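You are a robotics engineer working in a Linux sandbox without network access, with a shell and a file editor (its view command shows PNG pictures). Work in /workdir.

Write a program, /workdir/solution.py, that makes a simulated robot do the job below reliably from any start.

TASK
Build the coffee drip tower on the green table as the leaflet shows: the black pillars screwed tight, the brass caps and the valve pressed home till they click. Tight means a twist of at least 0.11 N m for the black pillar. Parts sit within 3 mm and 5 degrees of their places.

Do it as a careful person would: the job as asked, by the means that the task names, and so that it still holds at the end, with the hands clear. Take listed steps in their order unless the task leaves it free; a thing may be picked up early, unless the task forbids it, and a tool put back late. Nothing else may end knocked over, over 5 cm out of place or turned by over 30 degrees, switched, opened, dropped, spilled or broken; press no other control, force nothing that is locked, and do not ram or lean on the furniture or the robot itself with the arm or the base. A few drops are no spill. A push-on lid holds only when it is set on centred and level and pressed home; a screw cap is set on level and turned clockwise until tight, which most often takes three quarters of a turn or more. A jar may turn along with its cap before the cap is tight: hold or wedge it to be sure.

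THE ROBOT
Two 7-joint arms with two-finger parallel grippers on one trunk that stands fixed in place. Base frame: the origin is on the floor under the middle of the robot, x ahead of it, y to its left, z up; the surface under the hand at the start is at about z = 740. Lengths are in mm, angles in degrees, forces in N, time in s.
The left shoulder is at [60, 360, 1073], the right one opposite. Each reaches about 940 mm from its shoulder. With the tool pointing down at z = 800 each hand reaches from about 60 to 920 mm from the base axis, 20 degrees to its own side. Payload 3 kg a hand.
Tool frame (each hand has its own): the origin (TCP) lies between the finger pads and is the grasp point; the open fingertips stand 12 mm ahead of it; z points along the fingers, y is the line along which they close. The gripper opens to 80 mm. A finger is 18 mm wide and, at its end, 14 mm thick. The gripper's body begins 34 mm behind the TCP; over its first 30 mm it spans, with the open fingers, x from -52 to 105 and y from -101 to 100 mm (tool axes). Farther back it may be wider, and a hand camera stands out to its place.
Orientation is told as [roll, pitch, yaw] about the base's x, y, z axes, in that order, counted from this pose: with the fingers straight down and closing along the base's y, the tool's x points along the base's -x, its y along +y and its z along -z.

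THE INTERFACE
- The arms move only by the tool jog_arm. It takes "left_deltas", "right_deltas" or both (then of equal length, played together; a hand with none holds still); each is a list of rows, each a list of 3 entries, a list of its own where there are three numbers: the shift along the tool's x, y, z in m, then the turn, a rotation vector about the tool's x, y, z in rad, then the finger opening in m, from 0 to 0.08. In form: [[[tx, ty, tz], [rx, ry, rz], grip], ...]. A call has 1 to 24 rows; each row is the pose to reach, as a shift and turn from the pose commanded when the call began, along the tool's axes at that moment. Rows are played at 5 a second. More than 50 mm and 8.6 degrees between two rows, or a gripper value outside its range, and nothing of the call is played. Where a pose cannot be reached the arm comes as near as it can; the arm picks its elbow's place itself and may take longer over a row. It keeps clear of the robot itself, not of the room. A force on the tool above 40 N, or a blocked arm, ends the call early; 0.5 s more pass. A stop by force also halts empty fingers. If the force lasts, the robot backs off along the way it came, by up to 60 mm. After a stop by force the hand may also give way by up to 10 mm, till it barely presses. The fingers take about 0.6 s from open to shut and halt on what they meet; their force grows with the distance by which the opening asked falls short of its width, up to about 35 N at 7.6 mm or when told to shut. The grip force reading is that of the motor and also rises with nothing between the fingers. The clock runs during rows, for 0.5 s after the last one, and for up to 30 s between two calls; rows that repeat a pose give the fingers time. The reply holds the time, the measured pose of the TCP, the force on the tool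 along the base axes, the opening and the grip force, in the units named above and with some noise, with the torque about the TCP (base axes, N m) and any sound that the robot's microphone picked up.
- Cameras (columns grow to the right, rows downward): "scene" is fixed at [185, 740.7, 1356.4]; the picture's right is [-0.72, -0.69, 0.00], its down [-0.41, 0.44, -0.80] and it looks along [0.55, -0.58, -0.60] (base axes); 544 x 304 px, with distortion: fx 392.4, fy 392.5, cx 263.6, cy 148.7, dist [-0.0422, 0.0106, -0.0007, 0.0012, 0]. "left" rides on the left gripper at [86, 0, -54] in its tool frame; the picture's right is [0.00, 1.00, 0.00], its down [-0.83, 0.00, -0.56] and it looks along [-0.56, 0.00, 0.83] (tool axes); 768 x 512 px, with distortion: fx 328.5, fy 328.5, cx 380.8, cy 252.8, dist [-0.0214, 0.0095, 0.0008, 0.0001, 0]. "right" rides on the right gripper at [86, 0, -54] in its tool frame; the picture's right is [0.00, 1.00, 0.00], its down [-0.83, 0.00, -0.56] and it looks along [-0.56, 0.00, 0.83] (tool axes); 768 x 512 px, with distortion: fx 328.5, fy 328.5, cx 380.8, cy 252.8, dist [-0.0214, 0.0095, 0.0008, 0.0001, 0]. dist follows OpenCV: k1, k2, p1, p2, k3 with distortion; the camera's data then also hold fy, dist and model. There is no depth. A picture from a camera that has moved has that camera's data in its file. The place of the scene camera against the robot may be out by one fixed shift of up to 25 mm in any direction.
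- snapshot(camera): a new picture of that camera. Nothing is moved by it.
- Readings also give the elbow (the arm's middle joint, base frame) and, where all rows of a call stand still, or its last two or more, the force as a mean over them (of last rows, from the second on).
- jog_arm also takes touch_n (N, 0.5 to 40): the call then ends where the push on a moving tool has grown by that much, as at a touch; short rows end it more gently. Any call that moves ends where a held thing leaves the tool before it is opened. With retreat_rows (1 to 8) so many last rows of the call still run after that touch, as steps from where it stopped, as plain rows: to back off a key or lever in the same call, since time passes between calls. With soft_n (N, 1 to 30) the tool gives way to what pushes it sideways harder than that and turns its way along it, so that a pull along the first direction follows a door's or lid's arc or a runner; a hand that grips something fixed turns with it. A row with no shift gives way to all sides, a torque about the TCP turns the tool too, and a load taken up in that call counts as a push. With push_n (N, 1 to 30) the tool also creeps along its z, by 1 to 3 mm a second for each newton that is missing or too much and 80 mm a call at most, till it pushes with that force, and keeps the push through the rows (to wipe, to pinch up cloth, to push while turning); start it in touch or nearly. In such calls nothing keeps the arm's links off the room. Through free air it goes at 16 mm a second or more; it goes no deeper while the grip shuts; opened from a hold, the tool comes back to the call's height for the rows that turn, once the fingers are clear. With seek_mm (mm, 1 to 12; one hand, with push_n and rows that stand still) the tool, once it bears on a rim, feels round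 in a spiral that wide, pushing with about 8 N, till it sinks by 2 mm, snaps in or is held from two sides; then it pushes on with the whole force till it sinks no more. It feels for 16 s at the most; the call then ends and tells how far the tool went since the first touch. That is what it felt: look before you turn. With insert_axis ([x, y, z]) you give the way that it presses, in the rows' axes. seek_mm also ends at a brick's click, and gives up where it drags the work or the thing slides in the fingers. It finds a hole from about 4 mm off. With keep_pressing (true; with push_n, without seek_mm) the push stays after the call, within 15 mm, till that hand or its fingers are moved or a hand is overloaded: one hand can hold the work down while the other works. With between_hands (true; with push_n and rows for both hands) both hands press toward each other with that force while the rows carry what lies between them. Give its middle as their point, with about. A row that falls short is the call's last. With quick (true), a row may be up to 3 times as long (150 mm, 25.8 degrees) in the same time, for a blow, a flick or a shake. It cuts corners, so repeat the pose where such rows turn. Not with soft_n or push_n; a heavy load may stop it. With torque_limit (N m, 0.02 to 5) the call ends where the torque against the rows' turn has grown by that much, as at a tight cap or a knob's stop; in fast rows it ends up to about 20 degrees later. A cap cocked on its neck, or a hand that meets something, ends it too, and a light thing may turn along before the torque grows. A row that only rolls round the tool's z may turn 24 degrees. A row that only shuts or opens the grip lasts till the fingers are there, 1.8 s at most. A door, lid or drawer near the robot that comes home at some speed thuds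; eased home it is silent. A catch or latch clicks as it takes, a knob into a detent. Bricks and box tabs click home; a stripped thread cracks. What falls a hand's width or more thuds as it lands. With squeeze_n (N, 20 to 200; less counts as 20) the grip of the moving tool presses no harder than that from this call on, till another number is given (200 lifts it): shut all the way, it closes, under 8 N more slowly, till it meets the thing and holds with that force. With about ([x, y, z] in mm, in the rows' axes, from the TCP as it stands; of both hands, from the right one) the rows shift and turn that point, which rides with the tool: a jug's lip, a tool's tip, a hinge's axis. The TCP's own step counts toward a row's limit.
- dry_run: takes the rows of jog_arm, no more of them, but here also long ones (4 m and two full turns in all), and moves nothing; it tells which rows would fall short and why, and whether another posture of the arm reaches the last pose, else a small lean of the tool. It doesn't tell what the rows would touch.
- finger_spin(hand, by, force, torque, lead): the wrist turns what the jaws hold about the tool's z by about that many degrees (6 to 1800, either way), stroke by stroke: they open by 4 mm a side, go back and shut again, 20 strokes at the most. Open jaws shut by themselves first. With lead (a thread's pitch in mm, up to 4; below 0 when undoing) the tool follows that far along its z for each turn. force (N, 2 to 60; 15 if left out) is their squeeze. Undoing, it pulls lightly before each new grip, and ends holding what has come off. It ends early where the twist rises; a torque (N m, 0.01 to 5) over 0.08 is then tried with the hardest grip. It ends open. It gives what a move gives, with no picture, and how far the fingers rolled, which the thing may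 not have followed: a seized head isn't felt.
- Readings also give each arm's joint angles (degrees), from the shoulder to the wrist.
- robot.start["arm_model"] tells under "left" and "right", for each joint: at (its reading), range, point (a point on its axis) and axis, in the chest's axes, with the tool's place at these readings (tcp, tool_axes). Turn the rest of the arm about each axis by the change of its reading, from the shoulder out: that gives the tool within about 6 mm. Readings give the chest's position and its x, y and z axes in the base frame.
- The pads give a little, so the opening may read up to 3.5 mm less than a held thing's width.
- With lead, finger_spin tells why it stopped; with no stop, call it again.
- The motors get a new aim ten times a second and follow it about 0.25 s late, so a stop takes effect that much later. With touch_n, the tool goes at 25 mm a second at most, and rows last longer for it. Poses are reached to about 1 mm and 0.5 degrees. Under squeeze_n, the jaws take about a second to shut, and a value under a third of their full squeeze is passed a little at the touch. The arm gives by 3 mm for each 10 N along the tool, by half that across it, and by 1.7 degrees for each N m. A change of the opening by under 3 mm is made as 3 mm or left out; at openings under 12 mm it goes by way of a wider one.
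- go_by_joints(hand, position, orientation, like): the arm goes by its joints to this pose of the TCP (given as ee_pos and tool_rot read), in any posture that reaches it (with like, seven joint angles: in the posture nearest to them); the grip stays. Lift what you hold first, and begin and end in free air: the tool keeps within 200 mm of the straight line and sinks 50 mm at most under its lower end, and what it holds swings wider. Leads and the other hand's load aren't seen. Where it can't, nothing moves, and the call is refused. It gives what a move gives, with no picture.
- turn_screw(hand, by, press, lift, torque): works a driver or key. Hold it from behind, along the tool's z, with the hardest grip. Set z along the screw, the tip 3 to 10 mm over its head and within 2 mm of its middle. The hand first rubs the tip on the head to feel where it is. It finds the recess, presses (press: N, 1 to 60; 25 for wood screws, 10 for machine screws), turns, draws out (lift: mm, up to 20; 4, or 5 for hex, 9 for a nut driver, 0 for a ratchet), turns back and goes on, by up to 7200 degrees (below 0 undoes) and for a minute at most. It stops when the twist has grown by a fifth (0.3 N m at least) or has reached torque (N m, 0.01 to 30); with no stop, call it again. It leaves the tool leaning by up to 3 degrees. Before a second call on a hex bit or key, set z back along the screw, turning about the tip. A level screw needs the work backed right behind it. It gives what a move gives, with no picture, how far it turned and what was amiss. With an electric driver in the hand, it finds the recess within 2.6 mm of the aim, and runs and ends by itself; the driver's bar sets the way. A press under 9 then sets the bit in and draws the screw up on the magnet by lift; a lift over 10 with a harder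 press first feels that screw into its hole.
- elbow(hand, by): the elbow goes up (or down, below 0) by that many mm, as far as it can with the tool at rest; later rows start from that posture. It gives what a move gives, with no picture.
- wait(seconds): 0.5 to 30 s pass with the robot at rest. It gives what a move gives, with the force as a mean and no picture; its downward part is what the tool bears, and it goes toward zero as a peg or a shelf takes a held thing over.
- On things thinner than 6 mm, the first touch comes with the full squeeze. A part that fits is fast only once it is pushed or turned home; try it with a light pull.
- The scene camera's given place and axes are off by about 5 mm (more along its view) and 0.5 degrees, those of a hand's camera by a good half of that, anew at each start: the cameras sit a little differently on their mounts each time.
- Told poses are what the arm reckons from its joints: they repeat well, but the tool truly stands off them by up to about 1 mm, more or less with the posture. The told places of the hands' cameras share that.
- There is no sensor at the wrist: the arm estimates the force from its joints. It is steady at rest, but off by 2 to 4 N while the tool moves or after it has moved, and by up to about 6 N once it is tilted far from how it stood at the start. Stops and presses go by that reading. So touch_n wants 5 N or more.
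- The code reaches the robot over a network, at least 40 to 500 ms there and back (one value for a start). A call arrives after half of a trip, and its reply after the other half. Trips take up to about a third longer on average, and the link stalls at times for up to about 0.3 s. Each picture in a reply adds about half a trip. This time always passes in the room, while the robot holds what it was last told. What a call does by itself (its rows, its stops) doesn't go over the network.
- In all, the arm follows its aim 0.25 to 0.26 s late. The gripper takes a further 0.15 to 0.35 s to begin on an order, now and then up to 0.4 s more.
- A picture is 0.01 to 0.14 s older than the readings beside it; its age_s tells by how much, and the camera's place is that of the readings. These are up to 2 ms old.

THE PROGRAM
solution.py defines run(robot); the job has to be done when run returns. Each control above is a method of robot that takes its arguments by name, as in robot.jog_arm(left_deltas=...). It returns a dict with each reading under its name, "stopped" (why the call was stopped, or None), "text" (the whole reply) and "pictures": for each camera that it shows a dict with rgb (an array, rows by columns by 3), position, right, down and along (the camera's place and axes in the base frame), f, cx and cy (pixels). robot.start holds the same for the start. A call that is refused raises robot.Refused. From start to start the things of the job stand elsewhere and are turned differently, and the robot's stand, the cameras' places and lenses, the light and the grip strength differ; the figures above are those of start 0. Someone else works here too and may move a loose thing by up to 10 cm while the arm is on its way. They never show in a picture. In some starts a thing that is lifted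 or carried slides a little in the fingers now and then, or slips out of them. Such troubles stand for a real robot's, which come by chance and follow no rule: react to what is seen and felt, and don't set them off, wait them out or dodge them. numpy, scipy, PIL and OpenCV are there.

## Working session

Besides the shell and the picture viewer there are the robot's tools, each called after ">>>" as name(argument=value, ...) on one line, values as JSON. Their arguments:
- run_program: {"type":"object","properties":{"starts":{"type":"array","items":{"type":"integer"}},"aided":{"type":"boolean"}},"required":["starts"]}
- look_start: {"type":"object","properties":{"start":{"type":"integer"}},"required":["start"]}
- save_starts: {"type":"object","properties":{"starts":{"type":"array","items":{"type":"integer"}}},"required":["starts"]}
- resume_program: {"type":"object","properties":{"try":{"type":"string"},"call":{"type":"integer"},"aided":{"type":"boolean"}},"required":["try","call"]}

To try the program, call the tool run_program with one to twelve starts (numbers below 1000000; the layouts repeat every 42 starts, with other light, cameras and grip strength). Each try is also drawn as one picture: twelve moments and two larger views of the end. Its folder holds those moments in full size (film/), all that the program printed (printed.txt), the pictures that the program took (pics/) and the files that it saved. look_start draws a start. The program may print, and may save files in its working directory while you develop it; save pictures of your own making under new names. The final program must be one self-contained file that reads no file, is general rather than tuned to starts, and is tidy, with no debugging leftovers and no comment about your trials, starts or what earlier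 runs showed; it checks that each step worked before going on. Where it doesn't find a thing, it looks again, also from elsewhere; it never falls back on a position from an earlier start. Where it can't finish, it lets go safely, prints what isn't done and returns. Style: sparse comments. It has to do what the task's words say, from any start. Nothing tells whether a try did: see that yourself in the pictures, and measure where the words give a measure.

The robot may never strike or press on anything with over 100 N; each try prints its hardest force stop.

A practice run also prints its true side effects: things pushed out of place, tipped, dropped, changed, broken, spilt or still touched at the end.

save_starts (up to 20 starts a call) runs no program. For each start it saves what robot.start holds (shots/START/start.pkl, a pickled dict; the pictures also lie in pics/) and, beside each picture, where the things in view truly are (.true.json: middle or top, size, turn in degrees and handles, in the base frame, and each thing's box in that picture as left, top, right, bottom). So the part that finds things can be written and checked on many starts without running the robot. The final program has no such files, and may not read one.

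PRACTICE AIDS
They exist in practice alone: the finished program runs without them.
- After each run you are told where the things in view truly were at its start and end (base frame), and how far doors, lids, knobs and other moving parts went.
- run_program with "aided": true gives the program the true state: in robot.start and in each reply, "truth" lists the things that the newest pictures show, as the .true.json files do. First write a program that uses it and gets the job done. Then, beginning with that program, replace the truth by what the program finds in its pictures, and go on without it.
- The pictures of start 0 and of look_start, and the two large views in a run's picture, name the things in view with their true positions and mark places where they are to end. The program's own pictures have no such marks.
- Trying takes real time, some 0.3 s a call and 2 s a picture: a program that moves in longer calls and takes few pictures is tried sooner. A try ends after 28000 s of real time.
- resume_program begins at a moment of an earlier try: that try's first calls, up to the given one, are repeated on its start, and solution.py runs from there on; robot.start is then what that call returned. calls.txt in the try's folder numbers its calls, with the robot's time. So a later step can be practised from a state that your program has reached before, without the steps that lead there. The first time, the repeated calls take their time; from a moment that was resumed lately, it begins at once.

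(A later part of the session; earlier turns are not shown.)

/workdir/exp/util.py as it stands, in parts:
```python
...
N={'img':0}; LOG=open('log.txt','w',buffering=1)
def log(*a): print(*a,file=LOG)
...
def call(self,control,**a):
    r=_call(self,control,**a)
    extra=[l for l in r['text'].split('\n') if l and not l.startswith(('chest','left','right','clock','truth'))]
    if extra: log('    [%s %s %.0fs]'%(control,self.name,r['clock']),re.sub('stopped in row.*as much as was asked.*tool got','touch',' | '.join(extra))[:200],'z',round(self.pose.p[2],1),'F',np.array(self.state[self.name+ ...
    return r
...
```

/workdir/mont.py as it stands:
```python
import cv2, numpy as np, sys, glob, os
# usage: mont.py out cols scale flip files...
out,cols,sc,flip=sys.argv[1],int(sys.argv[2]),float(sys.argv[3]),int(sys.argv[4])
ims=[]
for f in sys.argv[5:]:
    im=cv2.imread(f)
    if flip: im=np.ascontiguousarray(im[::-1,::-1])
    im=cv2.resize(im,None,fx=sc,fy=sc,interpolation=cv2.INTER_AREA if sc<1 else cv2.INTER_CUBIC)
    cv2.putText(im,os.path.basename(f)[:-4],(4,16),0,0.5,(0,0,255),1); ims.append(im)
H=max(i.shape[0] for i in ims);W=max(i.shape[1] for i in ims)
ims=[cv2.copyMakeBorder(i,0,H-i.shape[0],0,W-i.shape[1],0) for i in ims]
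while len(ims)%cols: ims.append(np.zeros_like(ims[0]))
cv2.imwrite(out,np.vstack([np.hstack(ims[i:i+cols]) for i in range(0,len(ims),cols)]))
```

>>> run_program(starts=[10,14,24,30], aided=true)

```text
start 10: the program ran to its end; ended at 1272 s after 471 calls; force stops 2, the hardest at 44 N; side effects: none; picture: runs/029_start10/film.png
truly, at the start (base frame, mm): beech pillar middle [794.0, -140.0, 811.0], turned -95.0 degrees; beech pillar middle [789.0, -195.0, 811.0], turned -95.0 degrees; beech pillar middle [784.0, -249.0, 811.0], turned -95.0 degrees; walnut ring middle [623.0, 255.0, 745.0], turned -84.0 degrees; walnut ring middle [793.0, 240.0, 745.0], turned -109.0 degrees; amber carafe middle [537.0, 381.0, 774.0], turned 169.0 degrees; grounds glass middle [717.0, 402.0, 774.0], turned 161.0 degrees; blue drip tank middle [825.0, 402.0, 779.0], turned -137.0 degrees; stem filter middle [927.0, -183.0, 766.0], turned -55.0 degrees; drip spreader middle [870.0, -25.0, 748.0], turned -51.0 degrees; tank cover middle [496.0, 81.0, 748.0], turned 130.0 degrees; black pillar middle [724.0, -134.0, 814.0], turned -95.0 degrees; brass cap middle [858.0, 52.0, 748.0], turned 76.0 degrees; black pillar middle [719.0, -189.0, 814.0], turned -95.0 degrees; brass cap middle [547.0, -216.0, 748.0], turned -74.0 degrees; black pillar middle [715.0, -244.0, 814.0], turned -95.0 degrees
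truly, at the end (base frame, mm): beech pillar middle [664.0, 119.0, 932.0], turned -79.0 degrees; beech pillar middle [735.0, 48.0, 932.0], turned -112.0 degrees; beech pillar middle [639.0, 22.0, 932.0], turned -49.0 degrees; walnut ring middle [694.0, 59.0, 978.0], turned -105.0 degrees; walnut ring middle [693.0, 60.0, 868.0], turned -105.0 degrees; amber carafe middle [680.0, 62.0, 797.0], turned -177.0 degrees; grounds glass middle [678.0, 64.0, 889.0], turned 147.0 degrees; blue drip tank middle [680.0, 62.0, 1004.0], turned -152.0 degrees; drip spreader middle [678.0, 63.0, 924.0], turned -171.0 degrees; tank cover middle [680.0, 61.0, 1044.0], turned 55.0 degrees; black pillar middle [664.0, 119.0, 825.0], turned 153.0 degrees; brass cap middle [735.0, 48.0, 993.0], turned -89.0 degrees; black pillar middle [638.0, 22.0, 825.0], turned -119.0 degrees; brass cap middle [639.0, 22.0, 993.0], turned -60.0 degrees; black pillar middle [735.0, 48.0, 825.0], turned -132.0 degrees; brass cap middle [664.0, 119.0, 993.0], turned 62.0 degrees
Setback: the brass cap is not seen in its place.
Setback: the brass cap is not fast.
Setback: the brass cap is not fast.
finished 1272.0 18

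start 14: the program ran to its end; ended at 1265 s after 462 calls; force stops 1, the hardest at 43 N; side effects: none; picture: runs/029_start14/film.png
truly, at the start (base frame, mm): beech pillar middle [800.0, -40.0, 811.0], turned -90.0 degrees; beech pillar middle [800.0, -95.0, 811.0], turned -90.0 degrees; beech pillar middle [800.0, -150.0, 811.0], turned -90.0 degrees; walnut ring middle [676.0, 293.0, 745.0], turned -64.0 degrees; walnut ring middle [850.0, 323.0, 745.0], turned -95.0 degrees; amber carafe middle [597.0, 466.0, 774.0], turned 127.0 degrees; grounds glass middle [712.0, 467.0, 774.0], turned 127.0 degrees; blue drip tank middle [804.0, 454.0, 779.0], turned 76.0 degrees; stem filter middle [592.0, -24.0, 766.0], turned 13.0 degrees; drip spreader middle [873.0, 118.0, 748.0], turned 4.0 degrees; tank cover middle [882.0, -179.0, 748.0], turned -168.0 degrees; black pillar middle [730.0, -40.0, 814.0], turned -90.0 degrees; brass cap middle [608.0, 55.0, 748.0], turned -178.0 degrees; black pillar middle [730.0, -95.0, 814.0], turned -90.0 degrees; brass cap middle [648.0, -253.0, 748.0], turned -137.0 degrees; black pillar middle [730.0, -150.0, 814.0], turned -90.0 degrees
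truly, at the end (base frame, mm): beech pillar middle [693.0, 70.0, 932.0], turned -70.0 degrees; beech pillar middle [712.0, 168.0, 933.0], turned -132.0 degrees; walnut ring middle [746.0, 111.0, 868.0], turned -101.0 degrees; walnut ring middle [722.0, 102.0, 978.0], turned 139.0 degrees; amber carafe middle [731.0, 113.0, 797.0], turned 100.0 degrees; grounds glass middle [731.0, 113.0, 889.0], turned 117.0 degrees; blue drip tank middle [732.0, 113.0, 1004.0], turned 64.0 degrees; stem filter middle [730.0, 112.0, 885.0], turned 3.0 degrees; drip spreader middle [730.0, 112.0, 924.0], turned 160.0 degrees; tank cover middle [732.0, 113.0, 1044.0], turned -147.0 degrees; black pillar middle [788.0, 103.0, 825.0], turned -54.0 degrees; brass cap middle [713.0, 168.0, 994.0], turned 168.0 degrees; black pillar middle [693.0, 70.0, 825.0], turned -55.0 degrees; brass cap middle [693.0, 70.0, 993.0], turned -83.0 degrees; black pillar middle [712.0, 169.0, 825.0], turned -55.0 degrees; brass cap middle [788.0, 103.0, 993.0], turned 68.0 degrees
Setback: the drip spreader slipped out.
Setback: the black pillar slipped out.
Setback: the brass cap slipped out.
Setback: the brass cap is not fast.
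Setback: the brass cap is not fast.
Setback: the brass cap is not seen in its place.
finished 1265.1 18

start 24: the program ran to its end; ended at 1397 s after 482 calls; force stops 0; side effects: none; picture: runs/029_start24/film.png
truly, at the start (base frame, mm): beech pillar middle [759.0, -103.0, 811.0], turned -92.0 degrees; beech pillar middle [757.0, -158.0, 811.0], turned -92.0 degrees; beech pillar middle [755.0, -213.0, 811.0], turned -92.0 degrees; walnut ring middle [506.0, 180.0, 745.0], turned 83.0 degrees; walnut ring middle [701.0, 240.0, 745.0], turned 135.0 degrees; amber carafe middle [628.0, 402.0, 774.0], turned 124.0 degrees; grounds glass middle [841.0, 214.0, 774.0], turned 29.0 degrees; blue drip tank middle [755.0, 387.0, 779.0], turned 45.0 degrees; stem filter middle [543.0, -3.0, 766.0], turned 138.0 degrees; drip spreader middle [921.0, -207.0, 748.0], turned 49.0 degrees; tank cover middle [820.0, 61.0, 748.0], turned 64.0 degrees; black pillar middle [689.0, -100.0, 814.0], turned -92.0 degrees; brass cap middle [532.0, -99.0, 748.0], turned 60.0 degrees; black pillar middle [687.0, -155.0, 814.0], turned -92.0 degrees; brass cap middle [574.0, -92.0, 748.0], turned -148.0 degrees; black pillar middle [685.0, -210.0, 814.0], turned -92.0 degrees
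truly, at the end (base frame, mm): beech pillar middle [638.0, 22.0, 932.0], turned -75.0 degrees; beech pillar middle [661.0, 120.0, 932.0], turned -122.0 degrees; beech pillar middle [735.0, 51.0, 932.0], turned -90.0 degrees; walnut ring middle [667.0, 54.0, 868.0], turned 137.0 degrees; walnut ring middle [667.0, 53.0, 978.0], turned 137.0 degrees; amber carafe middle [677.0, 64.0, 797.0], turned 96.0 degrees; grounds glass middle [676.0, 65.0, 889.0], turned 31.0 degrees; blue drip tank middle [677.0, 63.0, 1004.0], turned 31.0 degrees; stem filter middle [675.0, 65.0, 885.0], turned 154.0 degrees; drip spreader middle [677.0, 66.0, 924.0], turned 171.0 degrees; tank cover middle [677.0, 63.0, 1044.0], turned 80.0 degrees; black pillar middle [734.0, 51.0, 825.0], turned -74.0 degrees; brass cap middle [661.0, 120.0, 993.0], turned 47.0 degrees; black pillar middle [638.0, 22.0, 825.0], turned -56.0 degrees; brass cap middle [638.0, 22.0, 993.0], turned -47.0 degrees; black pillar middle [661.0, 120.0, 825.0], turned -146.0 degrees
finished 1396.3 19

start 30: the program ran to its end; ended at 1387 s after 489 calls; force stops 1, the hardest at 43 N; side effects: none; picture: runs/029_start30/film.png
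truly, at the start (base frame, mm): beech pillar middle [750.0, -90.0, 811.0], turned -90.0 degrees; beech pillar middle [750.0, -145.0, 811.0], turned -90.0 degrees; beech pillar middle [750.0, -200.0, 811.0], turned -90.0 degrees; walnut ring middle [595.0, 258.0, 745.0], turned -99.0 degrees; walnut ring middle [760.0, 267.0, 745.0], turned -84.0 degrees; amber carafe middle [582.0, 385.0, 774.0], turned -98.0 degrees; grounds glass middle [478.0, 133.0, 774.0], turned 152.0 degrees; blue drip tank middle [696.0, 390.0, 779.0], turned -153.0 degrees; stem filter middle [896.0, -42.0, 766.0], turned 127.0 degrees; drip spreader middle [825.0, -166.0, 748.0], turned 7.0 degrees; tank cover middle [847.0, 74.0, 748.0], turned 38.0 degrees; black pillar middle [680.0, -90.0, 814.0], turned -90.0 degrees; brass cap middle [562.0, -133.0, 748.0], turned 120.0 degrees; black pillar middle [680.0, -145.0, 814.0], turned -90.0 degrees; brass cap middle [895.0, -131.0, 748.0], turned -100.0 degrees; black pillar middle [680.0, -200.0, 814.0], turned -90.0 degrees
truly, at the end (base frame, mm): beech pillar middle [737.0, 55.0, 932.0], turned -78.0 degrees; beech pillar middle [656.0, 115.0, 932.0], turned -140.0 degrees; beech pillar middle [645.0, 15.0, 932.0], turned -49.0 degrees; walnut ring middle [694.0, 59.0, 978.0], turned -96.0 degrees; walnut ring middle [694.0, 60.0, 868.0], turned -96.0 degrees; amber carafe middle [678.0, 61.0, 797.0], turned -118.0 degrees; grounds glass middle [681.0, 61.0, 889.0], turned 145.0 degrees; blue drip tank middle [679.0, 61.0, 1004.0], turned -159.0 degrees; stem filter middle [681.0, 62.0, 885.0], turned -73.0 degrees; drip spreader middle [681.0, 61.0, 924.0], turned 46.0 degrees; tank cover middle [679.0, 62.0, 1044.0], turned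 -113.0 degrees; black pillar middle [737.0, 55.0, 825.0], turned -65.0 degrees; brass cap middle [656.0, 115.0, 993.0], turned 55.0 degrees; black pillar middle [645.0, 15.0, 825.0], turned -51.0 degrees; brass cap middle [645.0, 15.0, 993.0], turned -33.0 degrees; black pillar middle [656.0, 115.0, 825.0], turned -140.0 degrees
Setback: the grounds glass is not where it was.
Setback: the beech pillar slipped out.
finished 1387.1 19
```

```bash
cd /workdir; grep -n -m1 "PLAN brass cap.*put" runs/029_start10/log.txt; awk '/PLAN brass cap.* put /{f=1} f' runs/029_start10/log.txt | cut -c1-230 | head -70
```

```text
155:PLAN brass cap right cost 11.3 pick [ 430.  -300.3  748. ] -30/-34 put 105/67 0.2s
PLAN brass cap right cost 11.3 pick [ 430.  -300.3  748. ] -30/-34 put 105/67 0.2s
  likeness 0.82 [ 432.1 -300.2  748. ] T[432.0, -300.0, 748.0] tilt 100 d060
  took: moved [2.2 0.3 0. ] gap 14.5 hold [-0.6  0.   0. ] [0. 0. 0.]
  hold [ 0.3 -0.2  0.6] [ 0.  -0.5  0.1] score 0.86 gap 14.5 [ 735.2   49.6 1018. ] tilt 0.2 T[735.0, 49.0, 1018.0] tilt 0 d061
  tower [679.   62.8] -14.8 guides [0.4 0.9] 0.1 score 0.64 0.72 d062
    [jog_arm right 1015s] touch z 1000.0 F [-0.4 -1.   2. ] gap 14.5
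  inserted: short 1.9
    [jog_arm right 1019s] heard: snap | touch z 996.0 F [-0.2 -0.2  6.6] gap 14.5
  seat 0.76 [0.4 1.3] base [679.   62.8] -14.8 T[735.0, 48.0, 994.0] tilt 0 d063
== checkpoint 19 clock 1022.2 wall 962
PLAN brass cap left cost 13.2 pick [ 586.3 -301.6  748. ] 155/-34 put -120/67 0.1s
  likeness 0.67 [ 586.4 -301.   748. ] T[547.0, -216.0, 748.0] tilt 101 d064
  took: moved [0.2 0.8 0. ] gap 14.7 hold [-0.5 -0.   0.2] [0. 0. 0.]
  hold [-0.6 -0.6  0.3] [ 0.1 -1.3 -0. ] score 0.83 gap 14.7 [ 662.9  118.2 1019.6] tilt 1.5 T[735.0, 48.0, 994.0] tilt 0 d065
  tower [679.   62.8] -14.8 guides [-0.4  1.2] 0.0 score 0.39 0.52 d066
    [jog_arm left 1057s] touch z 999.7 F [-1.2 -1.6  0. ] gap 14.7
  inserted: short 2.3
    [jog_arm left 1060s] touch z 996.4 F [-1.7 -0.6  3.6] gap 14.7
    [jog_arm left 1064s] stops so far: 1, the hardest at 44 N | stopped in row 13 (left hand): the force on the tool passed its limit at 44 N (the readings are from after the stop); the commanded pose is now the measured one z 996
    [jog_arm left 1066s] heard: snap | stops so far: 1, the hardest at 44 N z 996.4 F [-1.3 -0.4  0. ] gap 23.7
    [jog_arm left 1067s] stops so far: 1, the hardest at 44 N z 1020.1 F [-1.7 -1.1 -1.4] gap 23.7
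    [jog_arm left 1068s] stops so far: 1, the hardest at 44 N z 1035.3 F [-1.5  0.2 -2.1] gap 23.7
  seat 0.00 0 base [679.   62.8] -14.8 T[735.0, 48.0, 994.0] tilt 0 d067
!! TROUBLE the brass cap is not seen in its place
SEEK [663.8 118.8 983. ]
    [jog_arm left 1074s] stops so far: 1, the hardest at 44 N z 1078.1 F [-1.6 -0.2 -0.6] gap 79.8
    [jog_arm left 1075s] stops so far: 1, the hardest at 44 N z 1029.8 F [-1.7  2.1 -0.5] gap 79.8
    [jog_arm left 1078s] stops so far: 1, the hardest at 44 N z 1030.3 F [-1.9  0.1 -1.7] gap 79.8
    [jog_arm left 1082s] stops so far: 1, the hardest at 44 N z 979.1 F [0.4 0.6 0.1] gap 79.8
  refresh 3 base [-0.2  0.1] -0.1 forgot []
  in seat True []
  stock 3 True []
FASTEN brass cap
    [jog_arm left 1089s] stops so far: 1, the hardest at 44 N z 1067.8 F [ 0.2  1.2 -0.8] gap 0.0
    [jog_arm left 1094s] stops so far: 1, the hardest at 44 N | touch z 1016.2 F [0.4 1.2 0.2] gap 0.0
    [jog_arm left 1097s] stops so far: 1, the hardest at 44 N | touch z 1016.2 F [-0.3  1.9  0.7] gap 0.0
    [jog_arm left 1101s] stops so far: 1, the hardest at 44 N | touch z 1016.2 F [-1.3 -0.3  1.8] gap 0.0
    [jog_arm left 1103s] stops so far: 1, the hardest at 44 N z 1069.7 F [ 0.4  0.1 -1.8] gap 0.0
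  seat 0.80 [ 1.2 -0.4] base [679.   62.9] -14.9 T[735.0, 48.0, 994.0] tilt 0 d068
!! TROUBLE the brass cap is not fast
FASTEN brass cap
    [jog_arm left 1105s] stops so far: 1, the hardest at 44 N z 1068.0 F [ 0.1  0.3 -0.6] gap 0.0
    [jog_arm left 1109s] stops so far: 1, the hardest at 44 N | touch z 1016.0 F [-0.9  0.9  0.1] gap 0.0
    [jog_arm left 1113s] stops so far: 1, the hardest at 44 N | touch z 1016.0 F [-0.9  0.2  3. ] gap 0.0
    [jog_arm left 1117s] stops so far: 2, the hardest at 44 N | stopped in row 17 (left hand): the force on the tool passed its limit at 41 N (the readings are from after the stop); the commanded pose is now the measured one z 101
    [jog_arm left 1118s] stops so far: 2, the hardest at 44 N z 1070.0 F [-0.6  2.1 -2. ] gap 0.0
  seat 0.81 [ 1.1 -0.7] base [678.9  63.1] -14.8 T[735.0, 48.0, 994.0] tilt 0 d069
!! TROUBLE the brass cap is not fast
PLAN brass cap right cost 12.9 pick [ 547.9 -216.1  748. ] -75/-28 put 120/73 0.1s
    [jog_arm left 1123s] stops so far: 2, the hardest at 44 N z 1100.1 F [-0.3 -0.6 -0.4] gap 0.0
    [jog_arm right 1126s] stops so far: 2, the hardest at 44 N z 816.3 F [ 0.9 -1.8 -0.1] gap 24.6
  likeness 0.82 [ 547.8 -216.4  748. ] T[547.0, -216.0, 748.0] tilt 101 d070
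    [jog_arm right 1127s] stops so far: 2, the hardest at 44 N z 791.2 F [ 0.1 -0.1  1.5] gap 24.6
    [jog_arm right 1130s] stops so far: 2, the hardest at 44 N z 756.1 F [ 0.6 -0.2  0.7] gap 24.6
    [jog_arm right 1131s] stops so far: 2, the hardest at 44 N z 756.2 F [0.8 0.  0.8] gap 15.0
    [jog_arm right 1132s] stops so far: 2, the hardest at 44 N z 775.6 F [-0.2 -1.  -1.1] gap 15.0
    [jog_arm right 1133s] stops so far: 2, the hardest at 44 N z 815.9 F [-0.4 -1.9  0.1] gap 15.0
  took: moved [-0.3 -0.3  0. ] gap 15.0 hold [-0.1  0.   0.1] [0. 0. 0.]
    [jog_arm right 1139s] stops so far: 2, the hardest at 44 N z 1066.8 F [ 0.9 -1.5 -0.7] gap 15.0
    [jog_arm right 1143s] stops so far: 2, the hardest at 44 N z 1022.1 F [-0.8 -1.3  1. ] gap 15.0
  hold [ 0.2 -0.1  0.1] [ 0.  -0.9 -0.1] score 0.84 gap 15.0 [ 637.9   23.3 1017.3] tilt 0.9 T[638.0, 22.0, 1017.0] tilt 1 d071
  tower [678.9  63.1] -14.8 guides [0.3 1.9] -0.0 score 0.66 0.63 d072
    [jog_arm right 1144s] stops so far: 2, the hardest at 44 N z 1022.7 F [ 0.  -1.9  1.5] gap 15.0
    [jog_arm right 1145s] stops so far: 2, the hardest at 44 N z 1010.9 F [-1.4 -1.1  1.3] gap 15.0
    [jog_arm right 1148s] stops so far: 2, the hardest at 44 N | touch z 999.9 F [-0.3 -0.6  2.6] gap 15.0
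  inserted: short 1.9
    [jog_arm right 1152s] heard: snap | stops so far: 2, the hardest at 44 N | touch z 995.1 F [ 0.3 -1.   2.7] gap 15.0
    [jog_arm right 1153s] stops so far: 2, the hardest at 44 N z 995.0 F [ 0.1 -1.4  3.5] gap 23.9
    [jog_arm right 1154s] stops so far: 2, the hardest at 44 N z 1019.7 F [-0.2 -1.2 -0.1] gap 23.9
    [jog_arm right 1155s] stops so far: 2, the hardest at 44 N z 1034.2 F [-0.5 -0.9 -0.2] gap 23.9
```

```bash
cd /workdir; sed -i "s/l.startswith(('chest','left','right','clock','truth'))/l.startswith(('chest','left','right','clock','truth','stops so far'))/" exp/util.py; cat > lg.sh <<'EOF'
#!/bin/bash
# lg.sh RUNDIR : log without noise lines
grep -vE "stops so far: [0-9]+, the hardest at [0-9]+ N z " /workdir/runs/$1/log.txt | sed -E 's/stops so far: [0-9]+, the hardest at [0-9]+ N( \| )?//' | cut -c1-${2:-200}
EOF
chmod +x lg.sh; ./lg.sh 029_start14 | awk '/PLAN brass cap.* put /{f=1} f' | head -64; python3 mont.py tmp/m.png 3 1 0 runs/029_start10/d06[5-9]*.jpg
```

```text
PLAN brass cap left cost 11.5 pick [490.  172.7 748. ] 0/-34 put -85/67 0.2s
  likeness 0.80 [491.2 173.4 748. ] T[608.0, 55.0, 748.0] tilt 101 d056
  took: moved [1.5 3.  0. ] gap 16.0 hold [ 0.   0.  -0.4] [0. 0. 0.]
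    [jog_arm left 961s] stopped in row 1 (left hand): the held thing left the tool; the commanded pose is now the measured one z 822.4 F [ 1.8  0.7 -2.1] gap 0.0
  travel failed the brass cap slipped out [497.7 171.3 822.4] [ 787.7  112.4 1023.1] [ 23.2 -85.7  77.7] [-15.5, 36.9, 38.9, 114.6, -16.9, 71.1, 21.6] model [642.  69.  75. 115.] [ 324.1  327.2 1262.3
!! TROUBLE the brass cap slipped out
SEEK [497.7 171.3 822.4]
  refresh 3 base [-1.  -2.2] -0.1 forgot []
  stock 3 True [('brass cap', [420.0, 193.0, 748.0], 101, 0.81, 'T[608.0, 55.0, 748.0] tilt 101')]
PLAN brass cap left cost 11.4 pick [419.6 192.7 748. ] -5/-34 put -85/67 0.4s
  likeness 0.80 [419.7 193.1 748. ] T[608.0, 55.0, 748.0] tilt 101 d057
  took: moved [0.2 0.5 0. ] gap 14.4 hold [0.  0.  0.2] [0. 0. 0.]
  hold [-1.4  0.4  0.8] [-0.1 -0.5 -0.1] score 0.88 gap 14.4 [ 787.4   99.5 1018.9] tilt 1.1 T[608.0, 55.0, 748.0] tilt 101 d058
  tower [730.3 111.7] -10.5 guides [0.7 1.5] -0.0 score 0.49 0.66 d059
    [jog_arm left 997s] touch z 999.6 F [ 1.5 -2.3  0.1] gap 14.4
  inserted: short 2.4
    [jog_arm left 1001s] touch z 996.9 F [ 3.1 -1.5  4.3] gap 14.4
    [jog_arm left 1004s] stopped in row 15 (left hand): the force on the tool passed its limit at 43 N (the readings are from after the stop); the commanded pose is now the measured one z 995.6 F [1.4
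  seat 0.55 [1.2 0.8] base [730.3 111.7] -10.5 T[608.0, 55.0, 748.0] tilt 101 d060
== checkpoint 16 clock 1008.7 wall 960
FASTEN brass cap
    [jog_arm left 1017s] touch z 1015.0 F [ 0.5 -0.1 -1.5] gap 0.0
    [jog_arm left 1021s] touch z 1015.0 F [ 1.2 -0.5  2.5] gap 0.0
    [jog_arm left 1026s] touch z 1015.0 F [1.3 0.7 3.1] gap 0.0
  seat 0.82 [-0.2  0.1] base [731.4 113.4] -10.5 T[608.0, 55.0, 748.0] tilt 101 d061
!! TROUBLE the brass cap is not fast
FASTEN brass cap
    [jog_arm left 1034s] touch z 1014.9 F [ 1.3  0.2 -0.8] gap 0.0
    [jog_arm left 1037s] touch z 1015.0 F [ 1.2 -0.1  2. ] gap 0.0
    [jog_arm left 1042s] touch z 1015.2 F [ 1.2 -0.6  3.3] gap 0.0
  seat 0.82 [-0.7  0.2] base [731.1 113.6] -10.6 T[608.0, 55.0, 748.0] tilt 101 d062
!! TROUBLE the brass cap is not fast
PLAN brass cap right cost 14.3 pick [608.7  53.7 748. ] -177/-40 put -11/61 5.2s
  likeness 0.76 [608.1  53.5 748. ] T[608.0, 55.0, 748.0] tilt 101 d063
  took: moved [-0.6 -0.3  0. ] gap 14.8 hold [0.2 0.  0. ] [0. 0. 0.]
  hold [ 0.3 -0.  -0.5] [ 0.  -1.1 -0. ] score 0.82 gap 14.8 [ 711.4  167.6 1018.2] tilt 1.4 T[712.0, 168.0, 1018.0] tilt 1 d064
  tower [731.1 113.6] -10.6 guides [ 0.3 -0.5] -0.1 score 0.54 0.74 d065
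    [jog_arm right 1086s] touch z 1000.4 F [ 0.  -1.  -0.6] gap 14.8
  inserted: short 1.7
    [jog_arm right 1090s] heard: snap | touch z 996.7 F [-0.7 -0.8  2. ] gap 14.8
  seat 0.00 0 base [731.1 113.6] -10.6 T[712.0, 168.0, 994.0] tilt 0 d066
!! TROUBLE the brass cap is not seen in its place
SEEK [711.8 168.3 983. ]
  refresh 3 base [ 0.  -0.4] -0.1 forgot []
  in seat True []
  stock 3 True []
== checkpoint 17 clock 1108.8 wall 1129
PLAN brass cap right cost 18.6 pick [ 648.6 -253.1  748. ] -138/-34 put 94/67 2.0s
  likeness 0.79 [ 648.3 -252.6  748. ] T[648.0, -253.0, 748.0] tilt 101 d067
  took: moved [-0.4  0.7  0. ] gap 14.8 hold [-0.2  0.   0.3] [0. 0. 0.]
  hold [-0.2 -0.1  0. ] [ 0.  -0.6  0.1] score 0.85 gap 14.8 [ 694.1   69.1 1018.3] tilt 0.8 T[694.0, 69.0, 1018.0] tilt 1 d068
  tower [731.1 113.2] -10.6 guides [0.7 0.3] 0.0 score 0.52 0.69 d069
    [jog_arm right 1147s] touch z 1000.2 F [ 0.5 -1.   3.9] gap 14.8
  inserted: short 2.2
    [jog_arm right 1150s] heard: snap | touch z 996.1 F [-0.7 -0.4  7. ] gap 14.8
  seat 0.78 [0.4 0.7] base [731.1 113.2] -10.6 T[694.0, 70.0, 994.0] tilt 0 d070
== checkpoint 18 clock 1153.9 wall 1194
PLAN drip tank left cost 1.5 pick [804.  452.6 779. ] 0/-0 put -11/-0 0.7s
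  likeness 0.68 [803.3 453.4 779. ] T[804.0, 454.0, 779.0] tilt 0 d071
  took: moved [-0.7  0.8  0. ] gap 54.0 hold [ 0.4  0.  -0.8] [0. 0. 0.]
  hold [-1.5  0.4  0.6] [0.1 0.2 0. ] score 0.72 gap 54.0 [ 732.   112.8 1055.7] tilt 0.2 T[731.0, 113.0, 1056.0] tilt 0 d072
  tower [731.7 113. ] -10.5 guides [-0.1 -0.2] 0.0 score 0.74 0.77 d073
    [jog_arm left 1183s] touch z 1038.6 F [ 0.6 -0.4 -0.7] gap 54.0
  inserted: short -0.1
```

View /workdir/tmp/m.png

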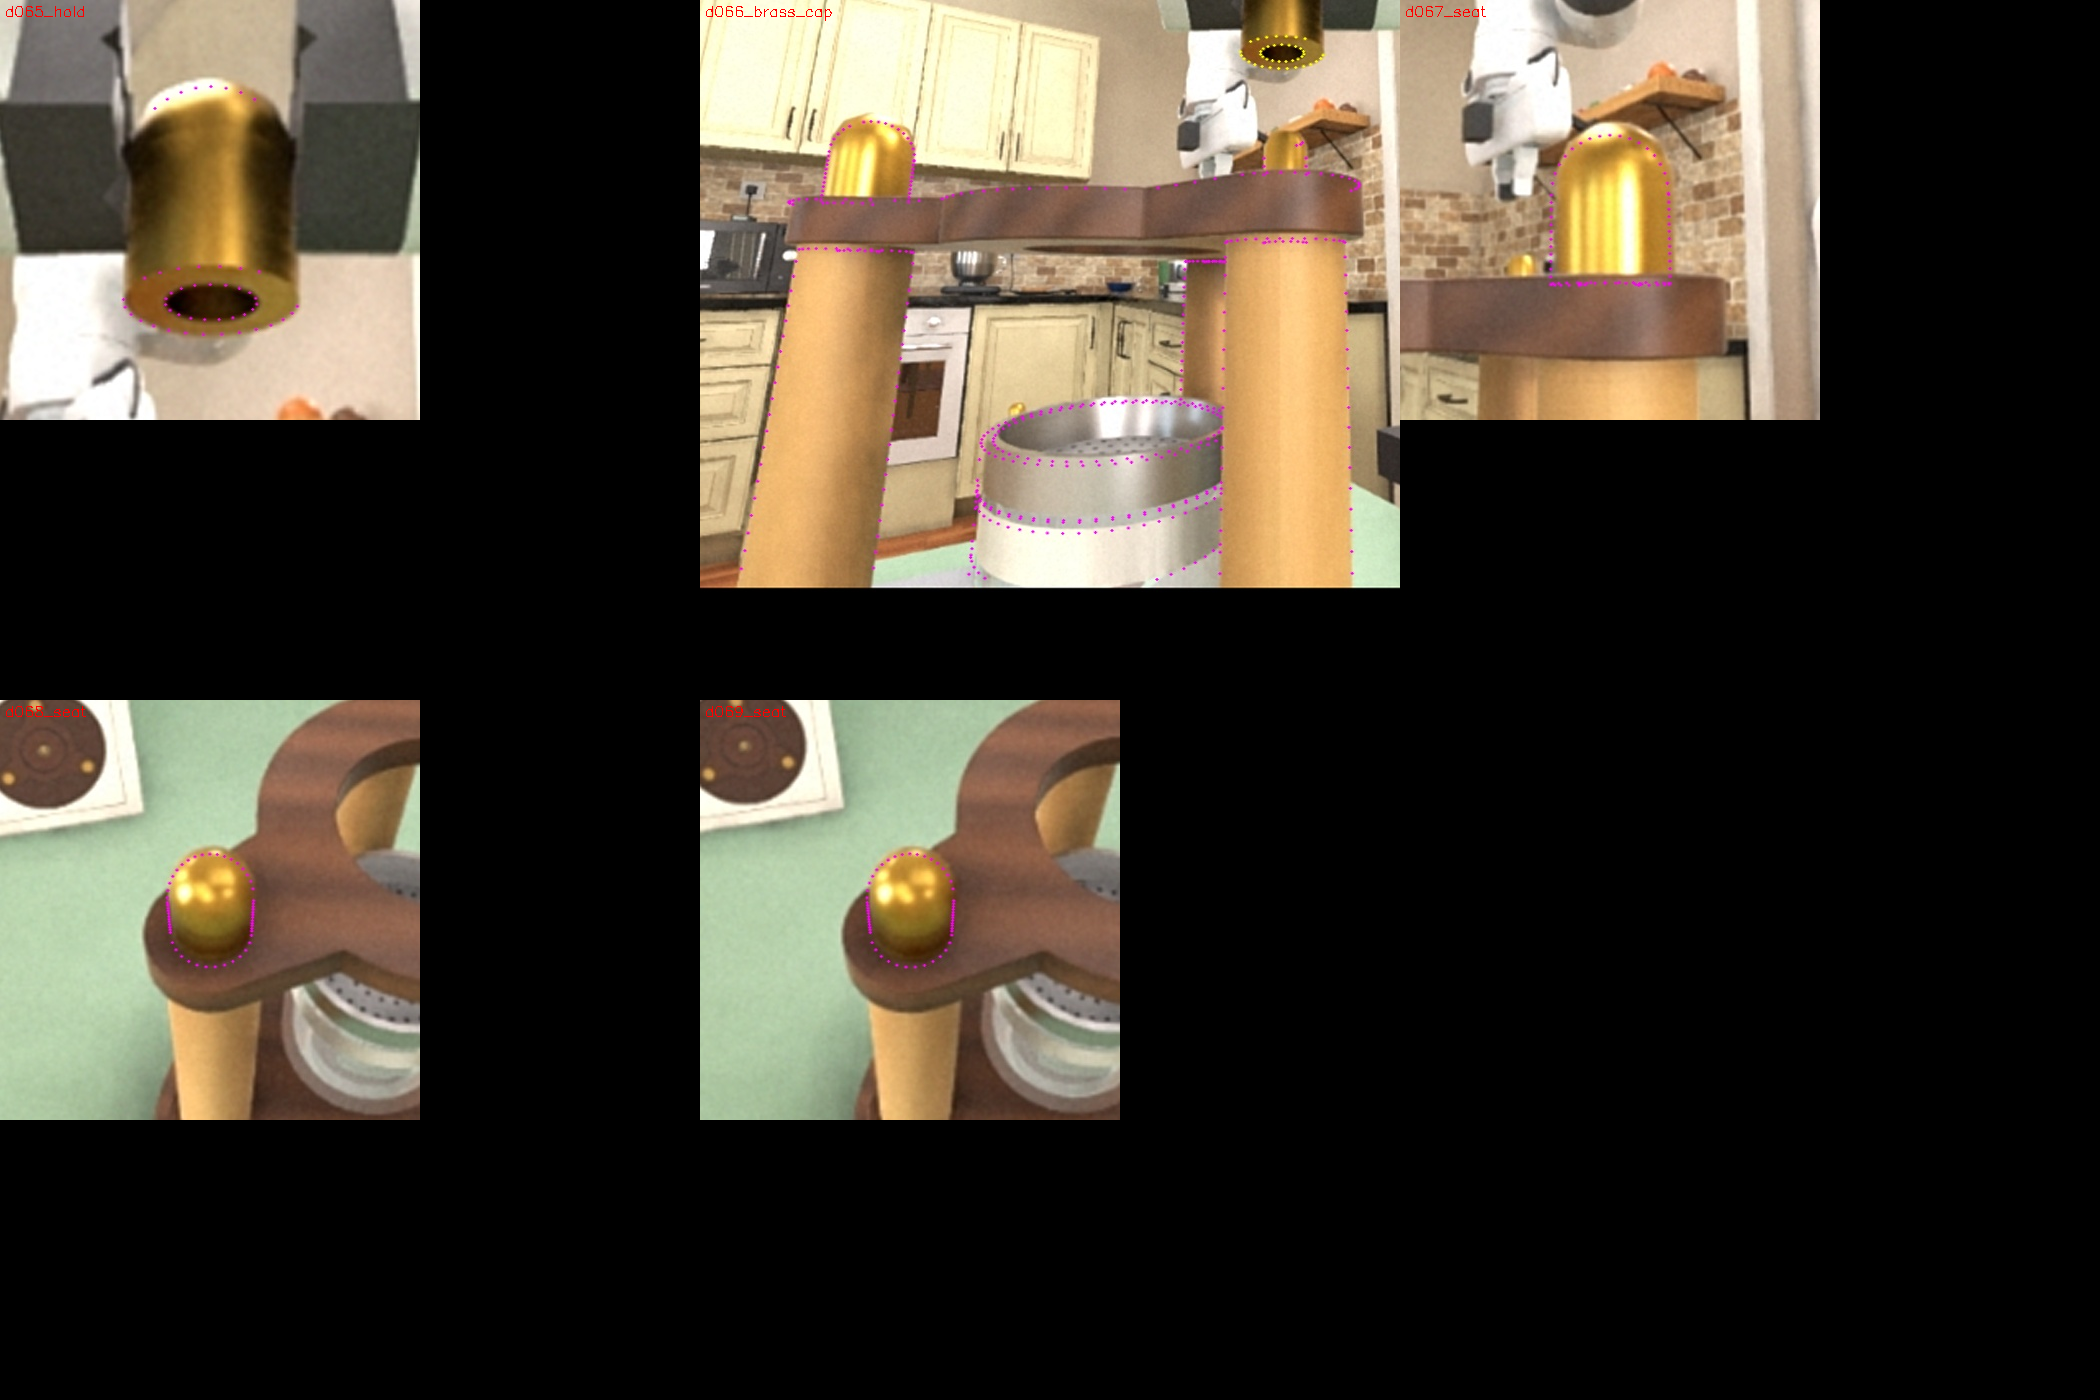

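```bash
cd /workdir; cat > lg.sh <<'EOF'
#!/bin/bash
# lg.sh RUNDIR : log without noise lines
grep -vE "\] stops so far: [0-9]+, the hardest at [0-9]+ N z " /workdir/runs/$1/log.txt | sed -E 's/stops so far: [0-9]+, the hardest at [0-9]+ N( \| )?//' | cut -c1-${2:-200}
EOF
for s in 10 14 24 30; do echo == $s; ./lg.sh 029_start$s 130| grep -E "snap|limit|inserted|FASTEN" | grep -B1 -E "snap|limit|FASTEN" | grep -v '^--'; done; cat runs/029_start14/printed.txt | tail -12; ls runs/029_start14/
```

```text
== 10
  inserted: short 1.9
    [jog_arm right 1019s] heard: snap | touch z 996.0 F [-0.2 -0.2  6.6] gap 14.5
  inserted: short 2.3
    [jog_arm left 1064s] stopped in row 13 (left hand): the force on the tool passed its limit at 44 N (the readings are from afte
    [jog_arm left 1066s] heard: snap |  z 996.4 F [-1.3 -0.4  0. ] gap 23.7
FASTEN brass cap
FASTEN brass cap
    [jog_arm left 1117s] stopped in row 17 (left hand): the force on the tool passed its limit at 41 N (the readings are from afte
  inserted: short 1.9
    [jog_arm right 1152s] heard: snap | touch z 995.1 F [ 0.3 -1.   2.7] gap 15.0
  inserted: short 3.2
    [jog_arm right 1225s] heard: snap | touch z 1064.4 F [ 0.5 -3.3  3.6] gap 11.5
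== 14
  inserted: short 2.4
    [jog_arm left 1004s] stopped in row 15 (left hand): the force on the tool passed its limit at 43 N (the readings are from afte
    [jog_arm left 1006s] heard: snap |  z 995.6 F [ 1.9 -0.2 -0.5] gap 24.3
FASTEN brass cap
FASTEN brass cap
  inserted: short 1.7
    [jog_arm right 1090s] heard: snap | touch z 996.7 F [-0.7 -0.8  2. ] gap 14.8
  inserted: short 2.2
    [jog_arm right 1150s] heard: snap | touch z 996.1 F [-0.7 -0.4  7. ] gap 14.8
  inserted: short 3.3
    [jog_arm left 1216s] heard: snap | touch z 1065.1 F [ 0.3  1.  -0.3] gap 11.0
== 24
  inserted: short 2.2
    [jog_arm right 1078s] heard: snap | touch z 996.4 F [-2.5  1.3  2.2] gap 15.0
  inserted: short 1.5
    [jog_arm left 1152s] heard: snap | touch z 996.3 F [ 5.1  0.9 -1. ] gap 14.5
  inserted: short 1.9
    [jog_arm right 1226s] heard: snap | touch z 995.6 F [-1.9  1.9  2. ] gap 14.7
  inserted: short 3.8
    [jog_arm right 1340s] heard: snap | touch z 1063.4 F [-1.   2.2  2.8] gap 11.4
== 30
  inserted: short 1.9
    [jog_arm right 1104s] heard: snap | touch z 995.8 F [-1.8 -0.6  4.5] gap 14.5
  inserted: short 1.8
    [jog_arm left 1175s] heard: snap | touch z 995.9 F [-1. -2.  6.] gap 14.5
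  inserted: short 1.7
    [jog_arm right 1258s] heard: snap | stopped in row 14 (right hand): the force on the tool passed its limit at 43 N (the readin
  inserted: short 2.4
    [jog_arm right 1336s] heard: snap | touch z 1063.8 F [0.7 1.1 4.1] gap 11.5
Setback: the drip spreader slipped out.
Setback: the black pillar slipped out.
Setback: the brass cap slipped out.
Setback: the brass cap is not fast.
Setback: the brass cap is not fast.
Setback: the brass cap is not seen in its place.
finished 1265.1 18
calls.txt
cp_00.pkl
cp_01.pkl
cp_02.pkl
cp_03.pkl
cp_04.pkl
cp_05.pkl
cp_06.pkl
cp_07.pkl
cp_08.pkl
cp_09.pkl
cp_10.pkl
cp_11.pkl
cp_12.pkl
cp_13.pkl
cp_14.pkl
cp_15.pkl
cp_16.pkl
cp_17.pkl
cp_18.pkl
cp_19.pkl
cp_20.pkl
cp_21.pkl
d001_drip_spreader.jpg
d002_drip_spreader.jpg
d003_hold.jpg
d003_hold.pkl
d004_black_pillar.jpg
d005_hold.jpg
d005_hold.pkl
d006_black_pillar.jpg
d007_seat.jpg
d008_black_pillar.jpg
d009_black_pillar.jpg
d010_hold.jpg
d010_hold.pkl
d011_black_pillar.jpg
d012_seat.jpg
d013_black_pillar.jpg
d014_hold.jpg
d014_hold.pkl
d015_black_pillar.jpg
d016_seat.jpg
d017_carafe.jpg
d018_hold.jpg
d018_hold.pkl
d019_carafe.jpg
d020_seat.jpg
d021_beech_pillar.jpg
d022_hold.jpg
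d022_hold.pkl
d023_brass_cap.jpg
d024_walnut_ring.jpg
d025_hold.jpg
d025_hold.pkl
d026_walnut_ring.jpg
d027_seat.jpg
d028_grounds_glass.jpg
d029_hold.jpg
d029_hold.pkl
d030_grounds_glass.jpg
d031_seat.jpg
d032_stem_filter.jpg
d033_hold.jpg
d033_hold.pkl
d034_stem_filter.jpg
d035_seat.jpg
d036_drip_spreader.jpg
d037_hold.jpg
d037_hold.pkl
d038_drip_spreader.jpg
d039_seat.jpg
d040_beech_pillar.jpg
d041_hold.jpg
d041_hold.pkl
d042_beech_pillar.jpg
d043_seat.jpg
d044_beech_pillar.jpg
d045_hold.jpg
d045_hold.pkl
d046_beech_pillar.jpg
d047_seat.jpg
d048_beech_pillar.jpg
d049_hold.jpg
d049_hold.pkl
d050_beech_pillar.jpg
d051_seat.jpg
d052_walnut_ring.jpg
d053_hold.jpg
d053_hold.pkl
d054_walnut_ring.jpg
d055_seat.jpg
d056_brass_cap.jpg
d057_brass_cap.jpg
d058_hold.jpg
d058_hold.pkl
d059_brass_cap.jpg
d060_seat.jpg
d061_seat.jpg
d062_seat.jpg
d063_brass_cap.jpg
d064_hold.jpg
d064_hold.pkl
d065_brass_cap.jpg
d066_seat.jpg
d067_brass_cap.jpg
d068_hold.jpg
d068_hold.pkl
d069_brass_cap.jpg
d070_seat.jpg
d071_drip_tank.jpg
d072_hold.jpg
d072_hold.pkl
d073_drip_tank.jpg
d074_seat.jpg
d075_drip_valve.jpg
d076_hold.jpg
d076_hold.pkl
d077_drip_valve.jpg
d078_seat.jpg
d079_tank_cover.jpg
d080_hold.jpg
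d080_hold.pkl
d081_tank_cover.jpg
d082_seat.jpg
film
film.png
log.txt
pics
printed.txt
solution.py
```

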